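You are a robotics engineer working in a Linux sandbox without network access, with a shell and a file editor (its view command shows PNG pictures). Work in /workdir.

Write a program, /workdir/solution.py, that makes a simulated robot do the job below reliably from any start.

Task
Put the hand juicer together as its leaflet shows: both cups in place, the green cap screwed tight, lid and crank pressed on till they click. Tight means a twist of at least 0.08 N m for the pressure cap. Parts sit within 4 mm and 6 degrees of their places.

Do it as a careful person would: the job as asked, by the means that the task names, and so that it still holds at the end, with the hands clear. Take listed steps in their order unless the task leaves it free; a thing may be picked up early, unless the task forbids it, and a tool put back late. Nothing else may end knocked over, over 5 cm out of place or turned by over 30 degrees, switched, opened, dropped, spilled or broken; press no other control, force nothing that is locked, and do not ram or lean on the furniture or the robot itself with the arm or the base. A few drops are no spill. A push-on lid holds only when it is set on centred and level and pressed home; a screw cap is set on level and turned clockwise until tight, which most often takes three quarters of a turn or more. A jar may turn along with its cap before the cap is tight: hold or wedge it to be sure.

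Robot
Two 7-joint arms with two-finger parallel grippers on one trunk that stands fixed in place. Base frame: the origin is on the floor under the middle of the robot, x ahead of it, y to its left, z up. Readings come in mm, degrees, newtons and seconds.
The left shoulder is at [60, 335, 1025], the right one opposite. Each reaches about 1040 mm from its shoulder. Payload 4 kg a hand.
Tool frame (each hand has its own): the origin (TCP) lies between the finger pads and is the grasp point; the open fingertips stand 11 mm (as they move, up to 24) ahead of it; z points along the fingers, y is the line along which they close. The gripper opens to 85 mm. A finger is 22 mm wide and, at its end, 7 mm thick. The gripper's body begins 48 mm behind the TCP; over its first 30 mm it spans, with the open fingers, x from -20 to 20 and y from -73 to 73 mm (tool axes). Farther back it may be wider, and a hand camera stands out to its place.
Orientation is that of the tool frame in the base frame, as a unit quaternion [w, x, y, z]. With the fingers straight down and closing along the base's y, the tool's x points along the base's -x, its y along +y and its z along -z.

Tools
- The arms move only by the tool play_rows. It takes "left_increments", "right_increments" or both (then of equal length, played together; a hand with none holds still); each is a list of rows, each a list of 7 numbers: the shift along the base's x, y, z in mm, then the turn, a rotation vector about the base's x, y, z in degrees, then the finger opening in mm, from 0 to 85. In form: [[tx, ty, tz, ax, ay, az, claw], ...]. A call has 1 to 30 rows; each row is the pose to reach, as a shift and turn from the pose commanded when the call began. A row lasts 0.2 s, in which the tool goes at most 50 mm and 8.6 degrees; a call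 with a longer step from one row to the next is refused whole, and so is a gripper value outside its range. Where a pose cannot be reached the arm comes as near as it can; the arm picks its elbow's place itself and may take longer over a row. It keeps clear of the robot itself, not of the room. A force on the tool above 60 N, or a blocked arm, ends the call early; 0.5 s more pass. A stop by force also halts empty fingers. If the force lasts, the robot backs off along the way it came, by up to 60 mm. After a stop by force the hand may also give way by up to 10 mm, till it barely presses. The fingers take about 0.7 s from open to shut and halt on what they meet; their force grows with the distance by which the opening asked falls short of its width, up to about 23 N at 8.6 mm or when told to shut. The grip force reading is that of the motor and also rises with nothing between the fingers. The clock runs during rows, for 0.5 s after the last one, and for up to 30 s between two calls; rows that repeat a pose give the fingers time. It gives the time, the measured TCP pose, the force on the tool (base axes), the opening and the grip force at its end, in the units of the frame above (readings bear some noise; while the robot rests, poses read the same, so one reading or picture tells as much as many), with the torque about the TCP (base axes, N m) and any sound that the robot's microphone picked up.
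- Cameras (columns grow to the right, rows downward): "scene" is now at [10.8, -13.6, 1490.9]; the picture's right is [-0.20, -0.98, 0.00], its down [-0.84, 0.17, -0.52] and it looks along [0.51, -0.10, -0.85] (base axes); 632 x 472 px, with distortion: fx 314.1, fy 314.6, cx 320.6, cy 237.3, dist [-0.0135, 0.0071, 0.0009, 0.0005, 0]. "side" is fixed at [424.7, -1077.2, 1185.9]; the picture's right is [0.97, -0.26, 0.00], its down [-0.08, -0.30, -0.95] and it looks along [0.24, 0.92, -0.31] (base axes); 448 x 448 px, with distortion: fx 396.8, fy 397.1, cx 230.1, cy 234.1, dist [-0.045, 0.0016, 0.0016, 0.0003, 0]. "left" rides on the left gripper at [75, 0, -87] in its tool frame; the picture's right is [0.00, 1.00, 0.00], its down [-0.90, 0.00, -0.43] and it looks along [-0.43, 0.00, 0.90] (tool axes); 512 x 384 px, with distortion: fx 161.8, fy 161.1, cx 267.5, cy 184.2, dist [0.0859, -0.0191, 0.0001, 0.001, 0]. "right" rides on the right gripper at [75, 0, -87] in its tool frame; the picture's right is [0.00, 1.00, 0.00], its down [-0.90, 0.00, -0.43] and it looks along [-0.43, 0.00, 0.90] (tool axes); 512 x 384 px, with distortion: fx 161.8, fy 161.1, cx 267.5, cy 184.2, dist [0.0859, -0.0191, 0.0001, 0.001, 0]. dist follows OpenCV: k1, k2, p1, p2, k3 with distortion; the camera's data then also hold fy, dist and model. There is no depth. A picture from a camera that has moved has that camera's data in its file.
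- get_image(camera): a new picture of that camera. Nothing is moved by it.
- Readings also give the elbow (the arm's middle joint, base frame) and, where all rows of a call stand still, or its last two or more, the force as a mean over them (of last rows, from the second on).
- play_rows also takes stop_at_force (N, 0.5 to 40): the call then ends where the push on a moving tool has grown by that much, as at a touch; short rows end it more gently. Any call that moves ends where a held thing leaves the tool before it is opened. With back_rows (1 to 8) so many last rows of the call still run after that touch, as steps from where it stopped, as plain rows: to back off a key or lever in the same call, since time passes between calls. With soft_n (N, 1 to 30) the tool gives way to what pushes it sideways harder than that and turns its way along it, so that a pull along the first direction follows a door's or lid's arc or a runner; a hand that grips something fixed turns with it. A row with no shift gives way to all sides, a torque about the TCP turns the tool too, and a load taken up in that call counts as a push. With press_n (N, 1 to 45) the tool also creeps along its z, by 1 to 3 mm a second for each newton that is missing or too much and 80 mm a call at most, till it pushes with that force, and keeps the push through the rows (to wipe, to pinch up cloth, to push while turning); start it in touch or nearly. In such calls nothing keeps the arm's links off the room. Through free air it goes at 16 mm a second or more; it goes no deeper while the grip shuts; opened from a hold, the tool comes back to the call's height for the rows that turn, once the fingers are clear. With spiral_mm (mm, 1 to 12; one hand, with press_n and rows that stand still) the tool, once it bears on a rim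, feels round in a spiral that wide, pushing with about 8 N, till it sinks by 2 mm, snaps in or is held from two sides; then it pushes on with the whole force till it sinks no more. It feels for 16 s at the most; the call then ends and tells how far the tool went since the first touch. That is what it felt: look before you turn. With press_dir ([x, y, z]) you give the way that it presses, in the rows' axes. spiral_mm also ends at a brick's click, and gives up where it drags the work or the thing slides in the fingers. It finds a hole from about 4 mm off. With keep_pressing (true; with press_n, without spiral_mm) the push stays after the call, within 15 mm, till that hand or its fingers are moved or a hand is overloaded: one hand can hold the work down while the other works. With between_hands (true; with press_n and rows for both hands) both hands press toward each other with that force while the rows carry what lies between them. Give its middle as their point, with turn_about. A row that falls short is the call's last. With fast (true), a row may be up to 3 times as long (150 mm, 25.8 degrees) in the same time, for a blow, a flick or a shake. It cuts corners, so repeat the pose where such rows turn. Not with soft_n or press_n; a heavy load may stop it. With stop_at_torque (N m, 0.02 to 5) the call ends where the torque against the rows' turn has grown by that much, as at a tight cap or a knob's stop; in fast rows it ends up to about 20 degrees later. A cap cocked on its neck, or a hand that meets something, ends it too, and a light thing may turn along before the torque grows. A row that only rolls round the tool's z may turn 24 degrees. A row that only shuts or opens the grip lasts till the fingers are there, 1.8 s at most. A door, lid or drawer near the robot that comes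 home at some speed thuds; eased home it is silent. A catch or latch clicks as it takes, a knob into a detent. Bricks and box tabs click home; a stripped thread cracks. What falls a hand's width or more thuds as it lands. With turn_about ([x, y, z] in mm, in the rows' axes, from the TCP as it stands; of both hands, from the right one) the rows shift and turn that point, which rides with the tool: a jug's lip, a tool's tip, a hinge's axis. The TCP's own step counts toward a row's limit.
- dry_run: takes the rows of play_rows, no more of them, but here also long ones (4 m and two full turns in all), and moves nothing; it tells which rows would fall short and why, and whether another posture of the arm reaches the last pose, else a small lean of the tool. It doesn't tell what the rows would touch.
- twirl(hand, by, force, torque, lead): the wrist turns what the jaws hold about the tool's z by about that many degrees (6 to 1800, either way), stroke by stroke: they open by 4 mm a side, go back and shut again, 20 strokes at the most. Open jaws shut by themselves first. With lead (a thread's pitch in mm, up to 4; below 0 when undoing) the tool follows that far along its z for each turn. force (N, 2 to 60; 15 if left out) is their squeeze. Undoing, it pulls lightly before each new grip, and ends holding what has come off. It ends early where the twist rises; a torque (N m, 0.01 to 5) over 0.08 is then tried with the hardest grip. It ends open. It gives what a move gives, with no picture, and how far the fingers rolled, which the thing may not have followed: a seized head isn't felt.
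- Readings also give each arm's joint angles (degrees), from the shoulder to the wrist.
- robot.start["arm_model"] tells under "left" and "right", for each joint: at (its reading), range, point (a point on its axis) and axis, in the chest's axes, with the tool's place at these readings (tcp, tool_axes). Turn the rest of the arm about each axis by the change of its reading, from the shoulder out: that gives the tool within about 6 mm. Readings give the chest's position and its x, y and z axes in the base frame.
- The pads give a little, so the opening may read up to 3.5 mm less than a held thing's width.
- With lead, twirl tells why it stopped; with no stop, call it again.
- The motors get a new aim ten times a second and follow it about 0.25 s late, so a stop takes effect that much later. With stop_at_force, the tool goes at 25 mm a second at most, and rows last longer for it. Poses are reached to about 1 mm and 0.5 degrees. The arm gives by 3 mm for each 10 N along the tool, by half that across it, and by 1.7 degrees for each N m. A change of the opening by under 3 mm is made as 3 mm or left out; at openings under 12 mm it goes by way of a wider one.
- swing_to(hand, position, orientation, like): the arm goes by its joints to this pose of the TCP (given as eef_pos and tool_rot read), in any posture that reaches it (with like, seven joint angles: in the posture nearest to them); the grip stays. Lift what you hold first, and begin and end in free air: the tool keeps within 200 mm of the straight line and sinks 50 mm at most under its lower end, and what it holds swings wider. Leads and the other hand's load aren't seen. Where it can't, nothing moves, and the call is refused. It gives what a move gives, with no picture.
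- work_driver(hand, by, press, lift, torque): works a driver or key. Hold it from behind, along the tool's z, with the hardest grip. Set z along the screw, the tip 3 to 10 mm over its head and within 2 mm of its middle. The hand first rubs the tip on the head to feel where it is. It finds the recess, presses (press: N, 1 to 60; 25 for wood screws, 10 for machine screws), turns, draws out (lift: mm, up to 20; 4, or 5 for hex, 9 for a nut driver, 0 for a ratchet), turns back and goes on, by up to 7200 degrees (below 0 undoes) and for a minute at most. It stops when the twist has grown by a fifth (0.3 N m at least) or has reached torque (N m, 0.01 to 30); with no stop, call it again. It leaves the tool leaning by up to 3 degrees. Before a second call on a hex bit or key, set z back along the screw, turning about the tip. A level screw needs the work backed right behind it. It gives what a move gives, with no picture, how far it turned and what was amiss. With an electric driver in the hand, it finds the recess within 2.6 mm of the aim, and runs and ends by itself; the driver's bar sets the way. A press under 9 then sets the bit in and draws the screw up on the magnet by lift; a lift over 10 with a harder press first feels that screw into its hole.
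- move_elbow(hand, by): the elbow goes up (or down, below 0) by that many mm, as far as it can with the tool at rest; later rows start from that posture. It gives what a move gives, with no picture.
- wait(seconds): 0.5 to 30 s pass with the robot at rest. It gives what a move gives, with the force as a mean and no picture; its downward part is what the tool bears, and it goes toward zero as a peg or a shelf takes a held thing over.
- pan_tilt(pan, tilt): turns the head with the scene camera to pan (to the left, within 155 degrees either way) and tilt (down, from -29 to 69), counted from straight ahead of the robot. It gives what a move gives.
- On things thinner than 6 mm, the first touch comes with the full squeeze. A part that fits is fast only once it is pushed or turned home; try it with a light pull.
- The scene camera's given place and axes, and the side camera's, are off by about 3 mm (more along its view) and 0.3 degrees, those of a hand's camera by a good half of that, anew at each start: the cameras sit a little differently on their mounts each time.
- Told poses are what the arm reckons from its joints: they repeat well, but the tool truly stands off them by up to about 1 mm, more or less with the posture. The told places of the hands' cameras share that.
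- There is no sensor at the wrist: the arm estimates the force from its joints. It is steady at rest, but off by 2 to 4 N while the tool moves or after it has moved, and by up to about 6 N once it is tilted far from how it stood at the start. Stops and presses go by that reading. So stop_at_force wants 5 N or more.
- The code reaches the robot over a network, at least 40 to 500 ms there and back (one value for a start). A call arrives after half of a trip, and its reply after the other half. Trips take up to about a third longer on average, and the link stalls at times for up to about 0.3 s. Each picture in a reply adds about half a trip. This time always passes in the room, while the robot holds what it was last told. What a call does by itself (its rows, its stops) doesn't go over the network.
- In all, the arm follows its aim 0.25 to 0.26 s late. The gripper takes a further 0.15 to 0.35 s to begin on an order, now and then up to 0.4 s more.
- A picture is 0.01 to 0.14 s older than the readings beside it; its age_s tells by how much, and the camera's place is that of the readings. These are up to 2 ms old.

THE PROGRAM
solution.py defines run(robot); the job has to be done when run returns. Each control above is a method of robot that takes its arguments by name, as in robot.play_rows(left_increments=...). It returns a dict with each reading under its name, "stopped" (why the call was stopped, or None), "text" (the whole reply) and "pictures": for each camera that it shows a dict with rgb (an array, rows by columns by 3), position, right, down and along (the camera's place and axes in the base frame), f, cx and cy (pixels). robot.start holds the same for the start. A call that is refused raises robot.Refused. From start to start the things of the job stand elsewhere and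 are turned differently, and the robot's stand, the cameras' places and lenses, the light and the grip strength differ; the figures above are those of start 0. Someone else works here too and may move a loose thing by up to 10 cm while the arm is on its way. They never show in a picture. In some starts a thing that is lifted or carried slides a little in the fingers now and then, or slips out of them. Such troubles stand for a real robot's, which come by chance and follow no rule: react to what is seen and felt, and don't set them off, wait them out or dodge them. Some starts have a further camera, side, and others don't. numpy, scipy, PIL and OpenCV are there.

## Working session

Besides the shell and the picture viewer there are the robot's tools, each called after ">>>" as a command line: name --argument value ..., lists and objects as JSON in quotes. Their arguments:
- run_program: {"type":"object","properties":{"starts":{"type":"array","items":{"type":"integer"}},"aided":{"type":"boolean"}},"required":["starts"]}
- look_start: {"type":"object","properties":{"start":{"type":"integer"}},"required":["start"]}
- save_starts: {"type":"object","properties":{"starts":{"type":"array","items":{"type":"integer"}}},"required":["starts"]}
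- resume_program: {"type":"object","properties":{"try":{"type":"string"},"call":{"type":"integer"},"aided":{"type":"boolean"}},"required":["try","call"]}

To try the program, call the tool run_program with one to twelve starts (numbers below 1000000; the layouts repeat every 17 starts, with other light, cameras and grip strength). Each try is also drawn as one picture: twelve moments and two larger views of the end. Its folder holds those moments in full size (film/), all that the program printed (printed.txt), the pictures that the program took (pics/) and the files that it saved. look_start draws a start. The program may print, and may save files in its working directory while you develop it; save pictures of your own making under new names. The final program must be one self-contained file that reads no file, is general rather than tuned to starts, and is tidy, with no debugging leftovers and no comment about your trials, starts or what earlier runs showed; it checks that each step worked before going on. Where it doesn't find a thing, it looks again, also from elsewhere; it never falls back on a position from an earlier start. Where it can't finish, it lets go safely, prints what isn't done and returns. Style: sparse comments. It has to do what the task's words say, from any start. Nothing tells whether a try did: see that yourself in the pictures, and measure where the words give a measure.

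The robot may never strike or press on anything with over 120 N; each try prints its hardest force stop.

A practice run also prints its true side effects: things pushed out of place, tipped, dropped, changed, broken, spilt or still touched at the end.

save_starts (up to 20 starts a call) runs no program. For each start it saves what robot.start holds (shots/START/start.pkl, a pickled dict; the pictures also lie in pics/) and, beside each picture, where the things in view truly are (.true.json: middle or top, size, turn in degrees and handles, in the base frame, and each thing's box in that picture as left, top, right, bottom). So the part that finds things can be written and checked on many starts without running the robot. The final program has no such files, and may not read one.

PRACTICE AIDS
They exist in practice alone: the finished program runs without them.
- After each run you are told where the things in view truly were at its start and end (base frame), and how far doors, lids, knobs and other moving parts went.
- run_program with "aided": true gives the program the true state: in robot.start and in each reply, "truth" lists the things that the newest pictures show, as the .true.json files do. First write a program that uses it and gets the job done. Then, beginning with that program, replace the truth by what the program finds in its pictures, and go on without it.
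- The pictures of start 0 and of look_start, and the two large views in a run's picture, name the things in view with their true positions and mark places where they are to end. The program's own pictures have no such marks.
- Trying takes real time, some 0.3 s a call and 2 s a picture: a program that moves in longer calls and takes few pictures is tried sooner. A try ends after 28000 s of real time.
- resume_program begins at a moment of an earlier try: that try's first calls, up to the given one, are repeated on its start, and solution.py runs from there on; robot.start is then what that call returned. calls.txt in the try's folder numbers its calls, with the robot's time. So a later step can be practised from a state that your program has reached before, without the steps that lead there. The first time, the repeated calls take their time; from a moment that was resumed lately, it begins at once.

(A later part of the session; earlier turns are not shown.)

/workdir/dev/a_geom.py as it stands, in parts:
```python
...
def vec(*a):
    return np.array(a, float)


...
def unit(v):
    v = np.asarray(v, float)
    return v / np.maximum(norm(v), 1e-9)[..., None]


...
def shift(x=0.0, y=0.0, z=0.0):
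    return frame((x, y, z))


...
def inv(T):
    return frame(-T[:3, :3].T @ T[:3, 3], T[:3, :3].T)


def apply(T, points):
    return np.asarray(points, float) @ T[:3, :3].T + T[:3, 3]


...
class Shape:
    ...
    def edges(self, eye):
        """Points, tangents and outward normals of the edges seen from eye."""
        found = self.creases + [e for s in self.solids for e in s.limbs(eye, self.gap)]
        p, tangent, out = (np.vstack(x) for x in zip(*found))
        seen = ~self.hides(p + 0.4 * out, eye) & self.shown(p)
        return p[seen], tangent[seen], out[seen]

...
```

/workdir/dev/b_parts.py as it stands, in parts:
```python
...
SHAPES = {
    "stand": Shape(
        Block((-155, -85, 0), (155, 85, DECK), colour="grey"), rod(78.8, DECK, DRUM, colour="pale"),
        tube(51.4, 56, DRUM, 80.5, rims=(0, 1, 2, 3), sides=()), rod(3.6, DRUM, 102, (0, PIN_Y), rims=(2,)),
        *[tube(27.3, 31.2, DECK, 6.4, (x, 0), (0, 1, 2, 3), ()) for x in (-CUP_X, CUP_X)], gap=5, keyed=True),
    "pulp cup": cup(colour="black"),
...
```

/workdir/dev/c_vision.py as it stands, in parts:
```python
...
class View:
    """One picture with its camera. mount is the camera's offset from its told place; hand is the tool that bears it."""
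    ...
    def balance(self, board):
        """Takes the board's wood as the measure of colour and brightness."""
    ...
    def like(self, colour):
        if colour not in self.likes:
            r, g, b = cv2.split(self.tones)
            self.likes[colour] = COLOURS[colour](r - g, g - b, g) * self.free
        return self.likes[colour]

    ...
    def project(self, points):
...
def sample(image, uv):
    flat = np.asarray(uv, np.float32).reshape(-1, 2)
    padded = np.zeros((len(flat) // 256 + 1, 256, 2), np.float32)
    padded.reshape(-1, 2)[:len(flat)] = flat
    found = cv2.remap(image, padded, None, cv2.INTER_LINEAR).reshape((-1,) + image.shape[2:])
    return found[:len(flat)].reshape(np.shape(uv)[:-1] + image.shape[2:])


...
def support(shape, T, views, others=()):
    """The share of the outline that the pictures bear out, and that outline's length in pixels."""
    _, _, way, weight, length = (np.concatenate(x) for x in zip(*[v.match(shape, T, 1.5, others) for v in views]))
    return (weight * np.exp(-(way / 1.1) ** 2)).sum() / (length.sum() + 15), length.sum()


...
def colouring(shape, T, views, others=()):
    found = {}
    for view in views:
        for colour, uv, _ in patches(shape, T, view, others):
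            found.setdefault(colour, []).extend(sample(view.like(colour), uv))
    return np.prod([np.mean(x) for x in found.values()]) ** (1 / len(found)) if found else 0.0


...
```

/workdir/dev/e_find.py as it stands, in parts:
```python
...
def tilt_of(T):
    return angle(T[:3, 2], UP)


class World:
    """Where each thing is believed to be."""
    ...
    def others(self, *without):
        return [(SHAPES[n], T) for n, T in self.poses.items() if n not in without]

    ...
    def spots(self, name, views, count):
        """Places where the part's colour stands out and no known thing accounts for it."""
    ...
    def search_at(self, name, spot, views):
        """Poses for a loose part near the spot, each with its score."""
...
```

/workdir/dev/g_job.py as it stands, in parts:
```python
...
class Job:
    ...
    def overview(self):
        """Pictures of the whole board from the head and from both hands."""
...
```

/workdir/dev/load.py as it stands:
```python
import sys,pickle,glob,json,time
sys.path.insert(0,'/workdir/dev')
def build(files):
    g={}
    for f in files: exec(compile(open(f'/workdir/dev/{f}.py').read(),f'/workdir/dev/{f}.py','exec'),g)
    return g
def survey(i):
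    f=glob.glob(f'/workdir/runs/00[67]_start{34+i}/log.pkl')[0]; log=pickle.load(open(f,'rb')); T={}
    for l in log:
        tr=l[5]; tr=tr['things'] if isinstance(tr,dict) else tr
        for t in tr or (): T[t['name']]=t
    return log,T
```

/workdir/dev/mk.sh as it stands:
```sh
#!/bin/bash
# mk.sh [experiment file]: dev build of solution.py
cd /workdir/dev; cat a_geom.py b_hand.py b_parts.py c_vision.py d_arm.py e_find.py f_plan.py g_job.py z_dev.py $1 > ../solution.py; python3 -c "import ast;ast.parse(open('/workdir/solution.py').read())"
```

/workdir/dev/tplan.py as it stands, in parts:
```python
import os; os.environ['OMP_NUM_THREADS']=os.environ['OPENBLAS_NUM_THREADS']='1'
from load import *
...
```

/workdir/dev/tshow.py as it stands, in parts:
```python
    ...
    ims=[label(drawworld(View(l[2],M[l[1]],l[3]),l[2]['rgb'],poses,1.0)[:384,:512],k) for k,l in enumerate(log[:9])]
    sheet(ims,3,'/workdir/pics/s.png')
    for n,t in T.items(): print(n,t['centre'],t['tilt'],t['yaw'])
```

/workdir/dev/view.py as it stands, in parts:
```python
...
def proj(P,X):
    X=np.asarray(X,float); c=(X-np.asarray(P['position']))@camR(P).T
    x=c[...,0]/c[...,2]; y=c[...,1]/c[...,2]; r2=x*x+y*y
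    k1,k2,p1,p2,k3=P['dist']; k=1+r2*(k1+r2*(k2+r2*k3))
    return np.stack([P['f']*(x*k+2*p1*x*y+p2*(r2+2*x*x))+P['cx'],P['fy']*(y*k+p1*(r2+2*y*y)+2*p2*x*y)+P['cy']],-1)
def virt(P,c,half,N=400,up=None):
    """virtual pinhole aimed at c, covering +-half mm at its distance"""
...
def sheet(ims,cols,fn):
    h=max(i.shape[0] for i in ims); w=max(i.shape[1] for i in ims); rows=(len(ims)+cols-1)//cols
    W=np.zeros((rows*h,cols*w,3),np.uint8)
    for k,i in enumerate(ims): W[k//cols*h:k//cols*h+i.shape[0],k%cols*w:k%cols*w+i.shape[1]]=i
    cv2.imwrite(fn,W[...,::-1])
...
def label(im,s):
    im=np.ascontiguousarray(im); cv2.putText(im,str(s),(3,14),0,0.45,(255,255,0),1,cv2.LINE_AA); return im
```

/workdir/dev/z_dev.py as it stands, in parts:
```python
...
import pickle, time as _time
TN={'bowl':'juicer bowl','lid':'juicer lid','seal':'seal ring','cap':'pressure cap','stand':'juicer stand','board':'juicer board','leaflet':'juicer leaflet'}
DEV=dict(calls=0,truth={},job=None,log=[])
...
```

>>> run_program --starts '[26]' --aided true

```text
start 26: the program ran to its end; ended at 90 s after 36 calls; force stops 0; side effects: none; picture: runs/009_start26/film.png
truly, at the start (base frame, mm): juicer stand middle [588.0, -52.0, 804.0], turned -90.0 degrees; juice cup middle [485.0, -260.0, 784.0], turned 165.0 degrees; juicer bowl middle [590.0, 324.0, 792.0], turned -89.0 degrees; seal ring middle [447.0, 94.0, 756.0], turned -26.0 degrees; auger middle [504.0, -386.0, 823.0], turned 139.0 degrees; strainer middle [664.0, -272.0, 788.0], turned -90.0 degrees; pulp cup middle [428.0, 230.0, 784.0], turned 58.0 degrees; pusher middle [747.0, -182.0, 761.0], turned 111.0 degrees; juicer lid middle [662.0, -416.0, 779.0], turned 143.0 degrees; crank middle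 [448.0, -46.0, 773.0], turned 0.0 degrees; pressure cap middle [479.0, 315.0, 761.0], turned 62.0 degrees; juicer board middle [568.0, -52.0, 748.0], turned -90.0 degrees
truly, at the end (base frame, mm): juicer stand middle [588.0, -52.0, 804.0], turned -90.0 degrees; juice cup middle [485.0, -260.0, 784.0], turned 165.0 degrees; juicer bowl middle [590.0, 324.0, 792.0], turned -89.0 degrees; seal ring middle [447.0, 94.0, 756.0], turned -26.0 degrees; auger middle [504.0, -386.0, 823.0], turned 139.0 degrees; strainer middle [664.0, -272.0, 788.0], turned -90.0 degrees; pulp cup middle [561.0, 90.0, 793.0], turned 117.0 degrees; pusher middle [747.0, -182.0, 761.0], turned 111.0 degrees; juicer lid middle [662.0, -416.0, 779.0], turned 143.0 degrees; crank middle [448.0, -46.0, 773.0], turned 0.0 degrees; pressure cap middle [479.0, 315.0, 761.0], turned 62.0 degrees; juicer board middle [568.0, -52.0, 748.0], turned -90.0 degrees
22 31s survey stand:  err[-0.5 -0.4 -1.1] tilt 0:0 yaw 0.4
leaflet err[-24.7 0.5 -1.4] tilt 27:0
22 31s survey board:  err[-0.4 -1.2 -2.0] tilt 0:0
bowl err[0.7 -0.2 0.2] tilt 0:0 yaw 0.2
lid err[0.0 -0.0 -0.1] tilt 0:0 yaw -0.5
strainer err[-0.1 -0.0 -0.2] tilt 0:0
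pulp cup err[-0.3 -0.3 -0.3] tilt 0:0
auger err[0.8 0.3 -0.2] tilt 0:0
crank err[-0.6 -0.9 -0.1] tilt 0:0 yaw 0.2
pusher err[0.4 -0.5 0.4] tilt 0:0
seal err[-0.2 -0.0 0.4] tilt 0:0
cap err[-0.7 -0.8 -0.0] tilt 0:0
juice cup err[197.8 -400.4 -26.6] tilt 90:0
['stopped', 'text', 'left hand would fall short', 'truth', 'pictures'] left hand would fall short: row 2 (row 2: the arm is stretched; short by 307.0 mm and 0.0 degrees; no clear posture reaches the last pose from here)
27 69s located pulp cup: score=0.64 err[-0.1 -0.4 -0.4] tilt 0:0
27 69s plan pulp cup: arm=left kind=[0 0 0] cost=0.05 final=True opening=78.50 goal=[586.7 65.6 756.1] err[-0.1 -0.4 -0.4] tilt 0:0
30 77s pregrasp pulp cup: score=0.68 err[-0.1 -0.9 -0.7] tilt 0:0
33 84s gripped pulp cup: width=56.60 expected=56.50 err[-0.1 0.1 -0.7] tilt 0:0
35 86s in hand pulp cup: support=[0.82 332.8] moved=[-0.18 -1.0 1.0 0.18 -0.28 0.00] err[0.5 -0.9 -1.2] tilt 0:1
   [36] stopped: stopped in row 12 (left hand): the held thing left the tool; the commanded pose is now the measured one
st):
  File "solution.py", line 1373, in run
    try: (globals().get('experiment') or _run)(robot)
         ~~~~~~~~~~~~~~~~~~~~~~~~~~~~~~~~~~~~~^^^^^^^
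  File "solution.py", line 1384, in experiment
    checkpoint(job,name); job.install(name)
                          ~~~~~~~~~~~^^^^^^
  File "solution.py", line 1318, in install
    return self.insert(name, plan, load)
           ~~~~~~~~~~~^^^^^^^^^^^^^^^^^^
  File "solution.py", line 1284, in insert
    self.travel(arm, shift(z=entry + 8) @ self.aim(name, load, plan), name, load)
    ~~~~~~~~~~~^^^^^^^^^^^^^^^^^^^^^^^^^^^^^^^^^^^^^^^^^^^^^^^^^^^^^^^^^^^^^^^^^^
  File "solution.py", line 1199, in travel
    raise Trouble("the %s arm was stopped: %s" % (arm.side, self.rig.now["stopped"]))
<run_path>.Trouble: the left arm was stopped: stopped in row 12 (left hand): the held thing left the tool; the commanded pose is now the measured one
```

```bash
cd /workdir; cat runs/009_start26/printed.txt | cut -c1-260
```

```text
22 31s survey stand:  err[-0.5 -0.4 -1.1] tilt 0:0 yaw 0.4
leaflet err[-24.7 0.5 -1.4] tilt 27:0
22 31s survey board:  err[-0.4 -1.2 -2.0] tilt 0:0
bowl err[0.7 -0.2 0.2] tilt 0:0 yaw 0.2
lid err[0.0 -0.0 -0.1] tilt 0:0 yaw -0.5
strainer err[-0.1 -0.0 -0.2] tilt 0:0
pulp cup err[-0.3 -0.3 -0.3] tilt 0:0
auger err[0.8 0.3 -0.2] tilt 0:0
crank err[-0.6 -0.9 -0.1] tilt 0:0 yaw 0.2
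pusher err[0.4 -0.5 0.4] tilt 0:0
seal err[-0.2 -0.0 0.4] tilt 0:0
cap err[-0.7 -0.8 -0.0] tilt 0:0
juice cup err[197.8 -400.4 -26.6] tilt 90:0
['stopped', 'text', 'left hand would fall short', 'truth', 'pictures'] left hand would fall short: row 2 (row 2: the arm is stretched; short by 307.0 mm and 0.0 degrees; no clear posture reaches the last pose from here)
27 69s located pulp cup: score=0.64 err[-0.1 -0.4 -0.4] tilt 0:0
27 69s plan pulp cup: arm=left kind=[0 0 0] cost=0.05 final=True opening=78.50 goal=[586.7 65.6 756.1] err[-0.1 -0.4 -0.4] tilt 0:0
30 77s pregrasp pulp cup: score=0.68 err[-0.1 -0.9 -0.7] tilt 0:0
33 84s gripped pulp cup: width=56.60 expected=56.50 err[-0.1 0.1 -0.7] tilt 0:0
35 86s in hand pulp cup: support=[0.82 332.8] moved=[-0.18 -1.0 1.0 0.18 -0.28 0.00] err[0.5 -0.9 -1.2] tilt 0:1
   [36] stopped: stopped in row 12 (left hand): the held thing left the tool; the commanded pose is now the measured one
st):
  File "solution.py", line 1373, in run
    try: (globals().get('experiment') or _run)(robot)
         ~~~~~~~~~~~~~~~~~~~~~~~~~~~~~~~~~~~~~^^^^^^^
  File "solution.py", line 1384, in experiment
    checkpoint(job,name); job.install(name)
                          ~~~~~~~~~~~^^^^^^
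  File "solution.py", line 1318, in install
    return self.insert(name, plan, load)
           ~~~~~~~~~~~^^^^^^^^^^^^^^^^^^
  File "solution.py", line 1284, in insert
    self.travel(arm, shift(z=entry + 8) @ self.aim(name, load, plan), name, load)
    ~~~~~~~~~~~^^^^^^^^^^^^^^^^^^^^^^^^^^^^^^^^^^^^^^^^^^^^^^^^^^^^^^^^^^^^^^^^^^
  File "solution.py", line 1199, in travel
    raise Trouble("the %s arm was stopped: %s" % (arm.side, self.rig.now["stopped"]))
<run_path>.Trouble: the left arm was stopped: stopped in row 12 (left hand): the held thing left the tool; the commanded pose is now the measured one
```

```bash
cd /workdir; ls runs/009_start26 runs/009_start26/film | head -40; tail -4 runs/009_start26/calls.txt | cut -c1-400
```

```text
runs/009_start26:
calls.txt
ck_pulp_cup.pkl
film
film.png
log.pkl
pics
printed.txt
solution.py

runs/009_start26/film:
00_0s.png
01_6s.png
02_7s.png
03_14s.png
04_20s.png
05_27s.png
06_61s.png
07_69s.png
08_77s.png
09_84s.png
10_90s.png
11_90s.png
33 84.2 s play_rows
34 86.1 s play_rows
35 86.5 s get_image
36 90.2 s play_rows
```

View /workdir/runs/009_start26/film.png

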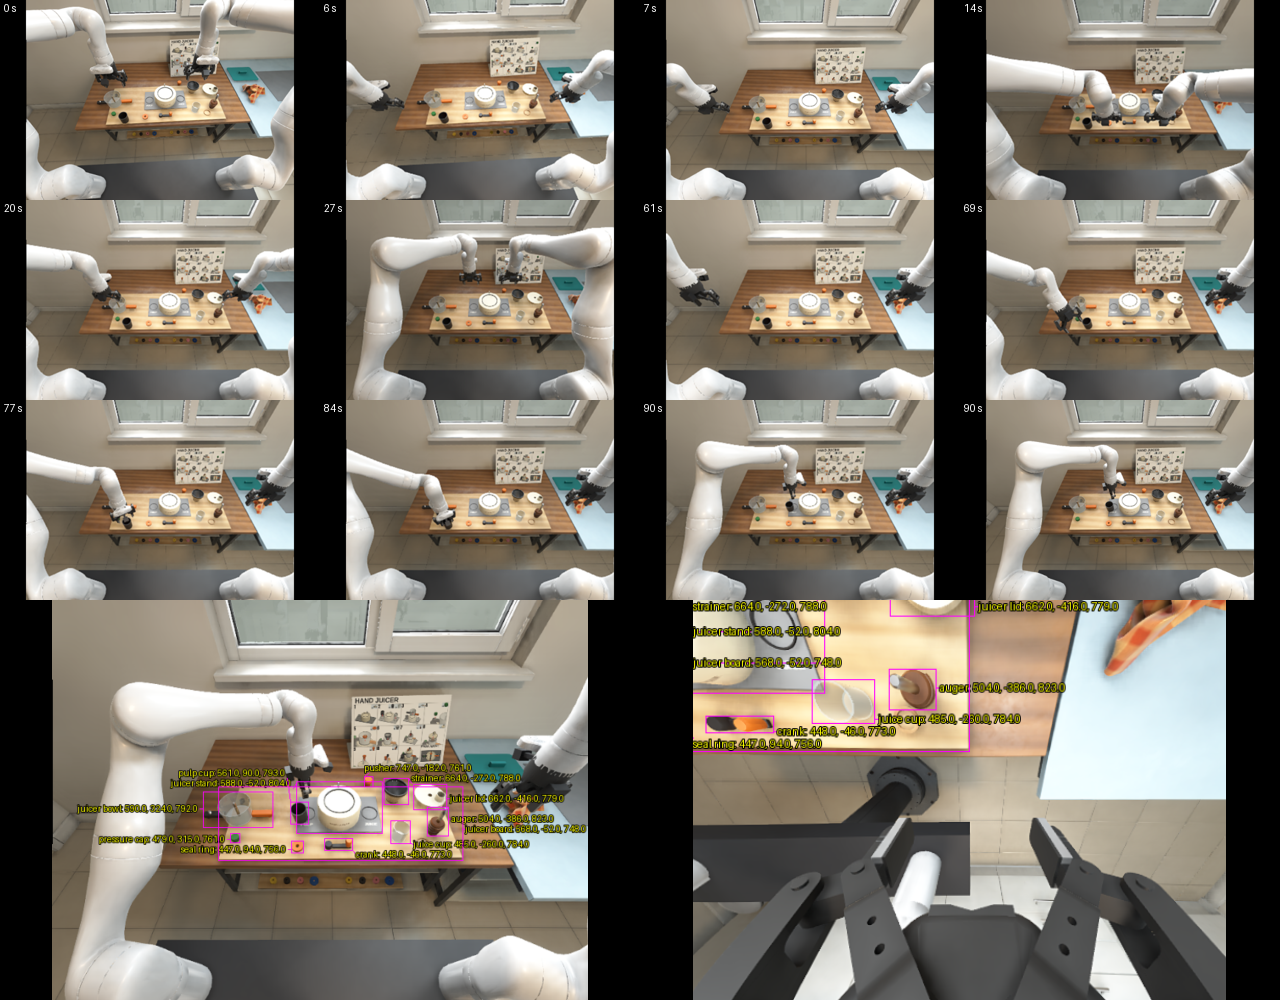

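```bash
cd /workdir/dev; cat > rl.py <<'E'
"""helpers to reload a run's log"""
import os; os.environ['OMP_NUM_THREADS']=os.environ['OPENBLAS_NUM_THREADS']='1'
from load import *
G=build(['a_geom','b_hand','b_parts','c_vision','d_arm','e_find','f_plan','g_job']); globals().update(G)
cv2.setNumThreads(1)
from view import sheet,label,virt,proj
TN={'bowl':'juicer bowl','lid':'juicer lid','seal':'seal ring','cap':'pressure cap','stand':'juicer stand','board':'juicer board','leaflet':'juicer leaflet'}
def rlog(run):
    L=pickle.load(open(glob.glob(f'/workdir/runs/{run}*/log.pkl')[0],'rb'))
    for l in L: l['pic']['rgb']=cv2.imdecode(l['pic']['rgb'],1)
    return L
def mkview(l,mounts=None,board=None):
    c=l['camera']; h=l['hands'].get(c,(None,None))
    v=View(l['pic'],(mounts or l['mounts'])[c],h[0],h[1],[x for k,x in l['hands'].items() if k!=c])
    board=l['poses'].get('board') if board is None else board
    return v.balance(board) if board is not None else v
def boxmid(k): h=SHAPES[k].hull; return (h.min(0)+h.max(0))/2
def tru(l,k): return l['truth'].get(TN.get(k,k))
def crop(l,c,half,N=300,draw=(),up=(0,0,1),mounts=None,tag=''):
    """upright crop around c; draw=[(name,T)]"""
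    P=dict(l['pic']); v=mkview(l,mounts); Q=v.pose
    P.update(position=Q[:3,3],right=Q[:3,0],down=Q[:3,1],along=Q[:3,2],cx=P['cx']-.5,cy=P['cy']-.5)
    a=unit(vec(*c)-Q[:3,3]); up=vec(*up)
    if abs(a@up)>.97: up=vec(1,0,0)
    W=virt(P,c,half,N,up); im=W['rgb'].copy()
    for (n,T),col in zip(draw,itertools.cycle([(0,255,255),(255,0,255),(255,255,0)])):
        p=SHAPES[n].edges(apply(inv(T),v.eye))[0]
        for u in proj(W,apply(T,p)):
            if abs(u).max()<5000: cv2.circle(im,(int(u[0]*16),int(u[1]*16)),12,col,-1,cv2.LINE_AA,4)
    return label(im,'%d %s %s'%(l['call'],l['camera'][0],tag))
OUT='/workdir/pics/s.png'
E
cat > /tmp/c.py <<'E'
from rl import *
L=rlog('009'); l=L[13]; W=World(); W.poses=dict(l['poses']); del W.poses['juice cup']
V=[mkview(x,l['mounts'],W.poses['board']) for x in L[:13]]
print(np.round(W.spots('juice cup',V,8)))
c=tru(l,'juice cup')['centre']; T=shift(c[0],c[1],752)
for v in V: print('%.2f %.0f %.2f'%(*support(SHAPES['juice cup'],T,[v],W.others()),colouring(SHAPES['juice cup'],T,[v],W.others())),end=' | ')
for s in W.spots('juice cup',V,4): print([(round(a,2),np.round(P[:3,3]),round(tilt_of(P))) for a,P in sorted(W.search_at('juice cup',s,V),key=lambda t:-t[0])[:2]])
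ims=[crop(x,c,60,220) for x,v in zip(L,V) if sample(v.free,v.project(vec(*c)[None]))[0]>.5]
ims+=[crop(x,(683,-660,757),90,220,[('juice cup',l['poses']['juice cup'])]) for x,v in zip(L,V) if sample(v.free,v.project(vec(683,-660,757)[None]))[0]>.5][:5]
sheet(ims,6,OUT)
E
PYTHONPATH=. python3 /tmp/c.py
```

```text
Traceback (most recent call last):
  File "/tmp/c.py", line 1, in <module>
    from rl import *
  File "/workdir/dev/rl.py", line 4, in <module>
    G=build(['a_geom','b_hand','b_parts','c_vision','d_arm','e_find','f_plan','g_job']); globals().update(G)
  File "/workdir/dev/load.py", line 5, in build
    for f in files: exec(compile(open(f'/workdir/dev/{f}.py').read(),f'/workdir/dev/{f}.py','exec'),g)
                    ~~~~^^^^^^^^^^^^^^^^^^^^^^^^^^^^^^^^^^^^^^^^^^^^^^^^^^^^^^^^^^^^^^^^^^^^^^^^^^^^^^
  File "/workdir/dev/a_geom.py", line 7, in <module>
    import cv2
ModuleNotFoundError: No module named 'cv2'
```

View /workdir/pics/s.png

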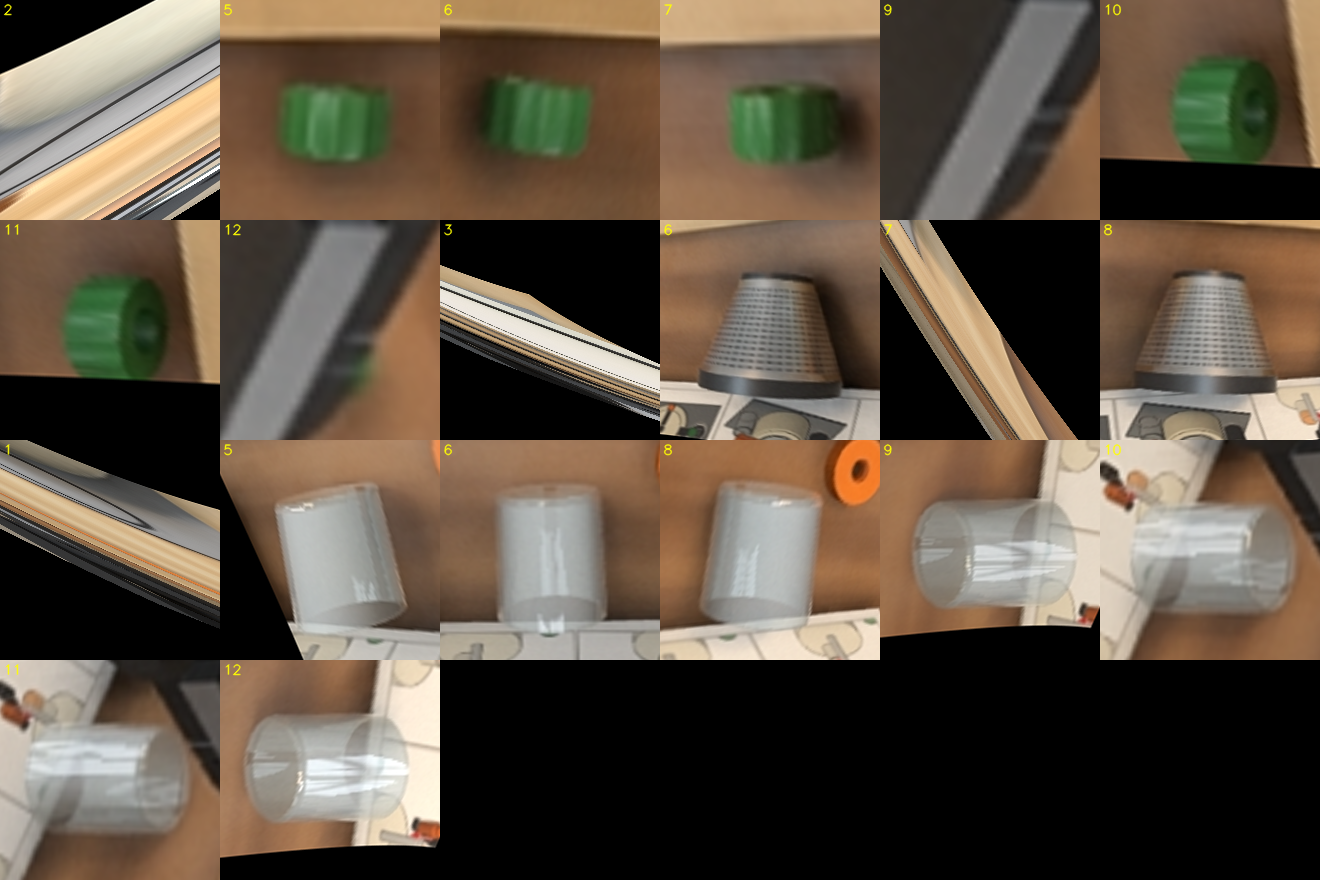

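```bash
cd /workdir/dev; echo $PYTHONPATH; cp /tmp/c.py t.py; python3 t.py
```

```text
[[ 862. -156.  775.]
 [ 866. -320.  775.]
 [ 866. -376.  775.]
 [ 594. -224.  775.]
 [ 702. -644.  775.]
 [ 566. -644.  775.]
 [ 562. -428.  775.]
 [ 486. -640.  775.]]
0.34 136 0.84 | 0.00 0 0.00 | 0.48 391 0.78 | 0.24 23 0.98 | 0.46 351 0.71 | 0.43 136 0.99 | 0.49 214 0.99 | 0.00 0 0.00 | 0.52 299 0.91 | 0.00 0 0.00 | 0.00 0 0.00 | 0.32 137 1.00 | 0.31 98 1.00 | []
[]
[]
[(np.float64(0.18), array([ 589., -266.,  780.]), 87), (np.float64(0.15), array([ 633., -246.,  781.]), 92)]
```

```bash
cd /workdir/dev; cat > t.py <<'E'
from rl import *
L=rlog('009'); l=L[13]; W=World(); W.poses=dict(l['poses']); del W.poses['juice cup']
V=[mkview(x,l['mounts'],W.poses['board']) for x in L[:13]]
ims=[]
for k in (0,2,4,6):
    ims.append(L[k]['pic']['rgb'][:384,:512]); ims.append(np.uint8(np.dstack([V[k].like(c) for c in ('clear','brown','black')])*255)[:384,:512])
sheet([cv2.resize(i,None,fx=.7,fy=.7,interpolation=cv2.INTER_AREA) for i in ims],4,OUT)
E
python3 t.py
```

```text
(no output)
```

View /workdir/pics/s.png

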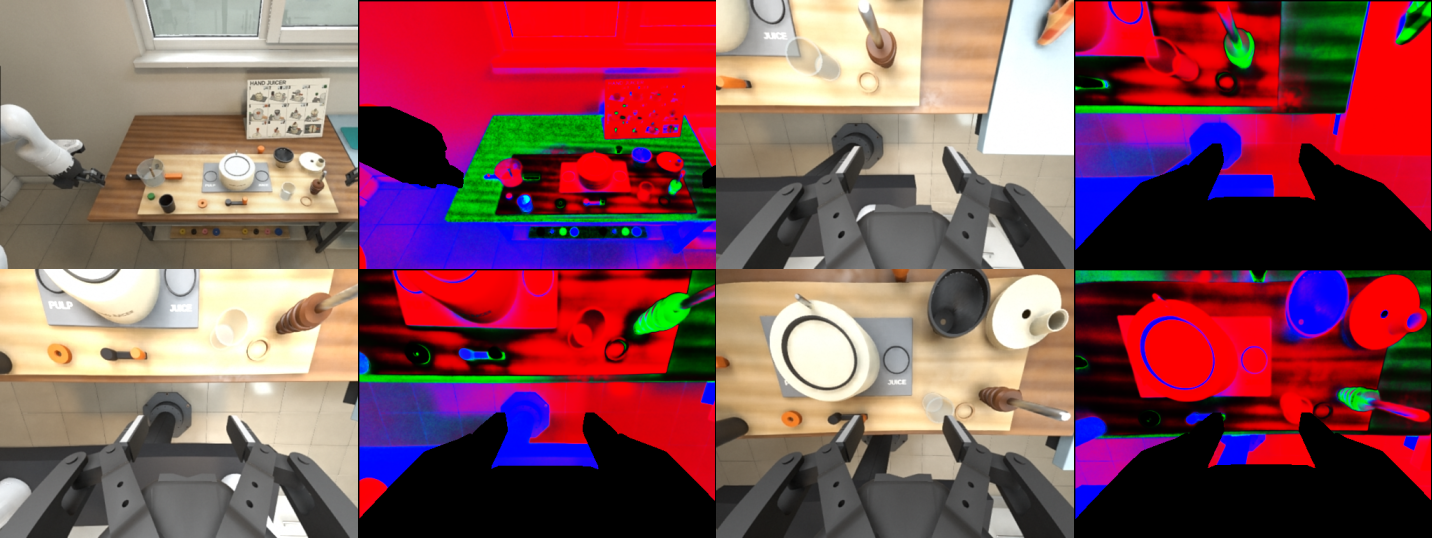

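```bash
cd /workdir/dev; cat > x2.py <<'E'
def experiment(robot):
    job=Job(robot); job.overview()
E
./mk.sh x2.py
```

```text
(no output)
```

>>> run_program --starts '[51,52,53,54,55,56,57,58,59]' --aided true

```text
start 51: the program ran to its end; ended at 29 s after 22 calls; force stops 0; side effects: none; picture: runs/010_start51/film.png
truly, at the start (base frame, mm): juicer stand middle [650.0, -94.0, 804.0], turned -91.0 degrees; juice cup middle [547.0, -334.0, 784.0], turned -165.0 degrees; juicer bowl middle [745.0, 275.0, 792.0], turned -17.0 degrees; seal ring middle [512.0, -7.0, 756.0], turned -4.0 degrees; auger middle [486.0, -423.0, 823.0], turned -156.0 degrees; strainer middle [825.0, -375.0, 781.0], turned 2.0 degrees; pulp cup middle [487.0, 117.0, 784.0], turned -12.0 degrees; pusher middle [477.0, -260.0, 773.0], turned 78.0 degrees; juicer lid middle [649.0, -479.0, 779.0], turned -80.0 degrees; crank middle [483.0, -103.0, 764.0], turned 121.0 degrees; pressure cap middle [796.0, 55.0, 761.0], turned 175.0 degrees; juicer board middle [630.0, -94.0, 748.0], turned -91.0 degrees
truly, at the end (base frame, mm): juicer stand middle [650.0, -94.0, 804.0], turned -91.0 degrees; juice cup middle [547.0, -334.0, 784.0], turned -165.0 degrees; juicer bowl middle [745.0, 275.0, 792.0], turned -17.0 degrees; seal ring middle [512.0, -7.0, 756.0], turned -4.0 degrees; auger middle [486.0, -423.0, 823.0], turned -156.0 degrees; strainer middle [825.0, -375.0, 781.0], turned 2.0 degrees; pulp cup middle [487.0, 117.0, 784.0], turned -12.0 degrees; pusher middle [477.0, -260.0, 773.0], turned 78.0 degrees; juicer lid middle [649.0, -479.0, 779.0], turned -80.0 degrees; crank middle [483.0, -103.0, 764.0], turned 121.0 degrees; pressure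 cap middle [796.0, 55.0, 761.0], turned 175.0 degrees

start 52: the program ran to its end; ended at 24 s after 22 calls; force stops 0; side effects: none; picture: runs/010_start52/film.png
truly, at the start (base frame, mm): juicer stand middle [660.0, -59.0, 804.0], turned -94.0 degrees; juice cup middle [768.0, -346.0, 784.0], turned 63.0 degrees; juicer bowl middle [617.0, 344.0, 792.0], turned -84.0 degrees; seal ring middle [679.0, 151.0, 756.0], turned 122.0 degrees; auger middle [488.0, -138.0, 823.0], turned -75.0 degrees; strainer middle [830.0, -259.0, 775.0], turned 50.0 degrees; pulp cup middle [518.0, 116.0, 784.0], turned 90.0 degrees; pusher middle [579.0, -264.0, 773.0], turned -136.0 degrees; juicer lid middle [580.0, -385.0, 779.0], turned 107.0 degrees; crank middle [489.0, -42.0, 764.0], turned 18.0 degrees; pressure cap middle [800.0, 53.0, 761.0], turned 60.0 degrees; juicer board middle [640.0, -58.0, 748.0], turned -94.0 degrees
truly, at the end (base frame, mm): juicer stand middle [660.0, -59.0, 804.0], turned -94.0 degrees; juice cup middle [768.0, -346.0, 784.0], turned 63.0 degrees; juicer bowl middle [617.0, 344.0, 792.0], turned -84.0 degrees; seal ring middle [679.0, 151.0, 756.0], turned 122.0 degrees; auger middle [488.0, -138.0, 823.0], turned -75.0 degrees; strainer middle [830.0, -259.0, 775.0], turned 50.0 degrees; pulp cup middle [518.0, 116.0, 784.0], turned 90.0 degrees; pusher middle [579.0, -264.0, 773.0], turned -136.0 degrees; juicer lid middle [580.0, -385.0, 779.0], turned 107.0 degrees; crank middle [489.0, -42.0, 764.0], turned 18.0 degrees; pressure cap middle [800.0, 53.0, 761.0], turned 60.0 degrees

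start 53: the program ran to its end; ended at 33 s after 22 calls; force stops 0; side effects: none; picture: runs/010_start53/film.png
truly, at the start (base frame, mm): juicer stand middle [617.0, -75.0, 804.0], turned -91.0 degrees; juice cup middle [570.0, -409.0, 784.0], turned -82.0 degrees; juicer bowl middle [517.0, 289.0, 792.0], turned -94.0 degrees; seal ring middle [470.0, 104.0, 756.0], turned -142.0 degrees; auger middle [431.0, -403.0, 823.0], turned 48.0 degrees; strainer middle [687.0, -297.0, 788.0], turned -91.0 degrees; pulp cup middle [474.0, -110.0, 784.0], turned -90.0 degrees; pusher middle [738.0, -117.0, 773.0], turned 102.0 degrees; juicer lid middle [702.0, -438.0, 779.0], turned -96.0 degrees; crank middle [631.0, 111.0, 765.0], turned 48.0 degrees; pressure cap middle [755.0, 171.0, 761.0], turned -122.0 degrees; juicer board middle [597.0, -74.0, 748.0], turned -91.0 degrees
truly, at the end (base frame, mm): juicer stand middle [617.0, -75.0, 804.0], turned -91.0 degrees; juice cup middle [570.0, -409.0, 784.0], turned -82.0 degrees; juicer bowl middle [517.0, 289.0, 792.0], turned -94.0 degrees; seal ring middle [470.0, 104.0, 756.0], turned -142.0 degrees; auger middle [431.0, -403.0, 823.0], turned 48.0 degrees; strainer middle [687.0, -297.0, 788.0], turned -91.0 degrees; pulp cup middle [474.0, -110.0, 784.0], turned -90.0 degrees; pusher middle [738.0, -117.0, 773.0], turned 102.0 degrees; juicer lid middle [702.0, -438.0, 779.0], turned -96.0 degrees; crank middle [631.0, 111.0, 765.0], turned 48.0 degrees; pressure cap middle [755.0, 171.0, 761.0], turned -122.0 degrees; kitchen cloth middle [638.0, -711.0, 763.0], its own corners [[606.0, -807.0, 746.0], [680.0, -779.0, 741.0], [649.0, -630.0, 741.0], [530.0, -682.0, 741.0]],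 24% lying open

start 54: the program ran to its end; ended at 28 s after 22 calls; force stops 0; side effects: none; picture: runs/010_start54/film.png
truly, at the start (base frame, mm): juicer stand middle [494.0, -13.0, 804.0], turned -90.0 degrees; juice cup middle [708.0, -153.0, 767.0], turned 105.0 degrees; juicer bowl middle [499.0, 339.0, 792.0], turned -170.0 degrees; seal ring middle [665.0, -77.0, 744.0], turned 115.0 degrees; auger middle [491.0, -234.0, 823.0], turned 161.0 degrees; strainer middle [707.0, -286.0, 775.0], turned -110.0 degrees; pulp cup middle [313.0, 196.0, 784.0], turned -157.0 degrees; pusher middle [353.0, -72.0, 773.0], turned 121.0 degrees; juicer lid middle [430.0, -432.0, 778.0], turned -132.0 degrees; crank middle [349.0, 60.0, 765.0], turned -64.0 degrees; pressure cap middle [661.0, 157.0, 755.0], turned -93.0 degrees; juicer board middle [474.0, -13.0, 748.0], turned -90.0 degrees
truly, at the end (base frame, mm): juicer stand middle [494.0, -13.0, 804.0], turned -90.0 degrees; juice cup middle [708.0, -153.0, 767.0], turned 105.0 degrees; juicer bowl middle [499.0, 339.0, 792.0], turned -170.0 degrees; seal ring middle [665.0, -77.0, 744.0], turned 115.0 degrees; auger middle [491.0, -234.0, 823.0], turned 161.0 degrees; strainer middle [707.0, -286.0, 775.0], turned -110.0 degrees; pulp cup middle [313.0, 196.0, 784.0], turned -157.0 degrees; pusher middle [353.0, -72.0, 773.0], turned 121.0 degrees; juicer lid middle [430.0, -432.0, 778.0], turned -132.0 degrees; crank middle [349.0, 60.0, 765.0], turned -64.0 degrees; pressure cap middle [661.0, 157.0, 755.0], turned -93.0 degrees; kitchen cloth middle [537.0, -761.0, 763.0], its own corners [[506.0, -857.0, 746.0], [579.0, -829.0, 741.0], [549.0, -681.0, 741.0], [430.0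, -732.0, 741.0]], 24% lying open

start 55: the program ran to its end; ended at 27 s after 22 calls; force stops 0; side effects: none; picture: runs/010_start55/film.png
truly, at the start (base frame, mm): juicer stand middle [509.0, 94.0, 804.0], turned -91.0 degrees; juice cup middle [330.0, -91.0, 784.0], turned 81.0 degrees; juicer bowl middle [556.0, 502.0, 792.0], turned 3.0 degrees; seal ring middle [377.0, -5.0, 756.0], turned -1.0 degrees; auger middle [412.0, -158.0, 823.0], turned 8.0 degrees; strainer middle [704.0, -170.0, 775.0], turned 57.0 degrees; pulp cup middle [426.0, 302.0, 784.0], turned -107.0 degrees; pusher middle [650.0, 144.0, 773.0], turned -59.0 degrees; juicer lid middle [536.0, -276.0, 779.0], turned 162.0 degrees; crank middle [660.0, 48.0, 758.0], turned -21.0 degrees; pressure cap middle [563.0, 361.0, 761.0], turned -47.0 degrees; juicer board middle [489.0, 95.0, 748.0], turned -91.0 degrees
truly, at the end (base frame, mm): juicer stand middle [509.0, 94.0, 804.0], turned -91.0 degrees; juice cup middle [330.0, -91.0, 784.0], turned 81.0 degrees; juicer bowl middle [556.0, 502.0, 792.0], turned 3.0 degrees; seal ring middle [377.0, -5.0, 756.0], turned -1.0 degrees; auger middle [412.0, -158.0, 823.0], turned 8.0 degrees; strainer middle [704.0, -170.0, 775.0], turned 57.0 degrees; pulp cup middle [426.0, 302.0, 784.0], turned -107.0 degrees; pusher middle [650.0, 144.0, 773.0], turned -59.0 degrees; juicer lid middle [536.0, -276.0, 779.0], turned 162.0 degrees; crank middle [660.0, 48.0, 758.0], turned -21.0 degrees; pressure cap middle [563.0, 361.0, 761.0], turned -47.0 degrees; kitchen cloth middle [538.0, -661.0, 763.0], its own corners [[506.0, -757.0, 746.0], [579.0, -729.0, 741.0], [549.0, -580.0, 741.0], [430.0, -632.0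, 741.0]], 24% lying open

start 56: the program ran to its end; ended at 31 s after 22 calls; force stops 0; side effects: none; picture: runs/010_start56/film.png
truly, at the start (base frame, mm): juicer stand middle [644.0, -48.0, 804.0], turned -90.0 degrees; juice cup middle [610.0, -263.0, 784.0], turned -141.0 degrees; juicer bowl middle [639.0, 285.0, 792.0], turned 6.0 degrees; seal ring middle [474.0, 68.0, 756.0], turned 147.0 degrees; auger middle [500.0, -297.0, 823.0], turned -70.0 degrees; strainer middle [757.0, -287.0, 788.0], turned 6.0 degrees; pulp cup middle [503.0, 151.0, 784.0], turned -90.0 degrees; pusher middle [501.0, -198.0, 773.0], turned -94.0 degrees; juicer lid middle [627.0, -386.0, 779.0], turned -90.0 degrees; crank middle [499.0, -47.0, 765.0], turned 131.0 degrees; pressure cap middle [631.0, 168.0, 761.0], turned 122.0 degrees; juicer board middle [624.0, -48.0, 748.0], turned -90.0 degrees
truly, at the end (base frame, mm): juicer stand middle [644.0, -48.0, 804.0], turned -90.0 degrees; juice cup middle [610.0, -263.0, 784.0], turned -141.0 degrees; juicer bowl middle [639.0, 285.0, 792.0], turned 6.0 degrees; seal ring middle [474.0, 68.0, 756.0], turned 147.0 degrees; auger middle [500.0, -297.0, 823.0], turned -70.0 degrees; strainer middle [757.0, -287.0, 788.0], turned 6.0 degrees; pulp cup middle [503.0, 151.0, 784.0], turned -90.0 degrees; pusher middle [501.0, -198.0, 773.0], turned -94.0 degrees; juicer lid middle [627.0, -386.0, 779.0], turned -90.0 degrees; crank middle [499.0, -47.0, 765.0], turned 131.0 degrees; pressure cap middle [631.0, 168.0, 761.0], turned 122.0 degrees

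start 57: the program ran to its end; ended at 33 s after 22 calls; force stops 0; side effects: none; picture: runs/010_start57/film.png
truly, at the start (base frame, mm): juicer stand middle [514.0, 95.0, 804.0], turned -88.0 degrees; juice cup middle [472.0, -116.0, 784.0], turned 4.0 degrees; juicer bowl middle [451.0, 479.0, 792.0], turned 57.0 degrees; seal ring middle [320.0, 208.0, 754.0], turned -156.0 degrees; auger middle [344.0, -25.0, 823.0], turned 147.0 degrees; strainer middle [659.0, -141.0, 788.0], turned -77.0 degrees; pulp cup middle [649.0, 330.0, 784.0], turned -73.0 degrees; pusher middle [376.0, -271.0, 773.0], turned -78.0 degrees; juicer lid middle [487.0, -310.0, 779.0], turned -83.0 degrees; crank middle [356.0, 272.0, 765.0], turned 41.0 degrees; pressure cap middle [531.0, 282.0, 761.0], turned -10.0 degrees; juicer board middle [495.0, 95.0, 748.0], turned -88.0 degrees
truly, at the end (base frame, mm): juicer stand middle [514.0, 95.0, 804.0], turned -88.0 degrees; juice cup middle [472.0, -116.0, 784.0], turned 4.0 degrees; juicer bowl middle [451.0, 479.0, 792.0], turned 57.0 degrees; seal ring middle [320.0, 208.0, 754.0], turned -156.0 degrees; auger middle [344.0, -25.0, 823.0], turned 147.0 degrees; strainer middle [659.0, -141.0, 788.0], turned -77.0 degrees; pulp cup middle [649.0, 330.0, 784.0], turned -73.0 degrees; pusher middle [376.0, -271.0, 773.0], turned -78.0 degrees; juicer lid middle [487.0, -310.0, 779.0], turned -83.0 degrees; crank middle [356.0, 272.0, 765.0], turned 41.0 degrees; pressure cap middle [531.0, 282.0, 761.0], turned -10.0 degrees; kitchen cloth middle [537.0, -661.0, 763.0], its own corners [[506.0, -757.0, 746.0], [579.0, -729.0, 741.0], [549.0, -581.0, 741.0], [430.0, -632.0, 741.0]], 24% lying open

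start 58: the program ran to its end; ended at 31 s after 22 calls; force stops 0; side effects: none; picture: runs/010_start58/film.png
truly, at the start (base frame, mm): juicer stand middle [569.0, -112.0, 804.0], turned -88.0 degrees; juice cup middle [406.0, -256.0, 784.0], turned -63.0 degrees; juicer bowl middle [552.0, 279.0, 792.0], turned -62.0 degrees; seal ring middle [388.0, -24.0, 756.0], turned 69.0 degrees; auger middle [401.0, -424.0, 823.0], turned 137.0 degrees; strainer middle [702.0, -376.0, 788.0], turned -113.0 degrees; pulp cup middle [421.0, 82.0, 784.0], turned -88.0 degrees; pusher middle [463.0, -507.0, 773.0], turned 160.0 degrees; juicer lid middle [552.0, -381.0, 779.0], turned -2.0 degrees; crank middle [362.0, 67.0, 757.0], turned -170.0 degrees; pressure cap middle [709.0, -133.0, 761.0], turned 116.0 degrees; juicer board middle [549.0, -113.0, 748.0], turned -88.0 degrees
truly, at the end (base frame, mm): juicer stand middle [569.0, -112.0, 804.0], turned -88.0 degrees; juice cup middle [406.0, -256.0, 784.0], turned -63.0 degrees; juicer bowl middle [552.0, 279.0, 792.0], turned -62.0 degrees; seal ring middle [388.0, -24.0, 756.0], turned 69.0 degrees; auger middle [401.0, -424.0, 823.0], turned 137.0 degrees; strainer middle [702.0, -376.0, 788.0], turned -113.0 degrees; pulp cup middle [421.0, 82.0, 784.0], turned -88.0 degrees; pusher middle [463.0, -507.0, 773.0], turned 160.0 degrees; juicer lid middle [552.0, -381.0, 779.0], turned -2.0 degrees; crank middle [362.0, 67.0, 757.0], turned -170.0 degrees; pressure cap middle [709.0, -133.0, 761.0], turned 116.0 degrees

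start 59: the program ran to its end; ended at 29 s after 22 calls; force stops 0; side effects: none; picture: runs/010_start59/film.png
truly, at the start (base frame, mm): juicer stand middle [572.0, 29.0, 804.0], turned -86.0 degrees; juice cup middle [342.0, -253.0, 767.0], turned -86.0 degrees; juicer bowl middle [465.0, 365.0, 792.0], turned 16.0 degrees; seal ring middle [425.0, 130.0, 756.0], turned -86.0 degrees; auger middle [447.0, -370.0, 823.0], turned 123.0 degrees; strainer middle [660.0, -186.0, 788.0], turned -86.0 degrees; pulp cup middle [420.0, 220.0, 784.0], turned -86.0 degrees; pusher middle [693.0, 92.0, 773.0], turned 169.0 degrees; juicer lid middle [642.0, -353.0, 779.0], turned 151.0 degrees; crank middle [408.0, -50.0, 764.0], turned 127.0 degrees; pressure cap middle [607.0, 241.0, 761.0], turned -10.0 degrees; juicer board middle [552.0, 28.0, 748.0], turned -86.0 degrees
truly, at the end (base frame, mm): juicer stand middle [572.0, 29.0, 804.0], turned -86.0 degrees; juice cup middle [342.0, -253.0, 767.0], turned -86.0 degrees; juicer bowl middle [465.0, 365.0, 792.0], turned 16.0 degrees; seal ring middle [425.0, 130.0, 756.0], turned -86.0 degrees; auger middle [447.0, -370.0, 823.0], turned 123.0 degrees; strainer middle [660.0, -186.0, 788.0], turned -86.0 degrees; pulp cup middle [420.0, 220.0, 784.0], turned -86.0 degrees; pusher middle [693.0, 92.0, 773.0], turned 169.0 degrees; juicer lid middle [642.0, -353.0, 779.0], turned 151.0 degrees; crank middle [408.0, -50.0, 764.0], turned 127.0 degrees; pressure cap middle [607.0, 241.0, 761.0], turned -10.0 degrees; kitchen cloth middle [587.0, -661.0, 763.0], its own corners [[556.0, -757.0, 746.0], [629.0, -729.0, 741.0], [599.0, -581.0, 741.0], [480.0, -632.0, 741.0]], 24% lying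 open
```

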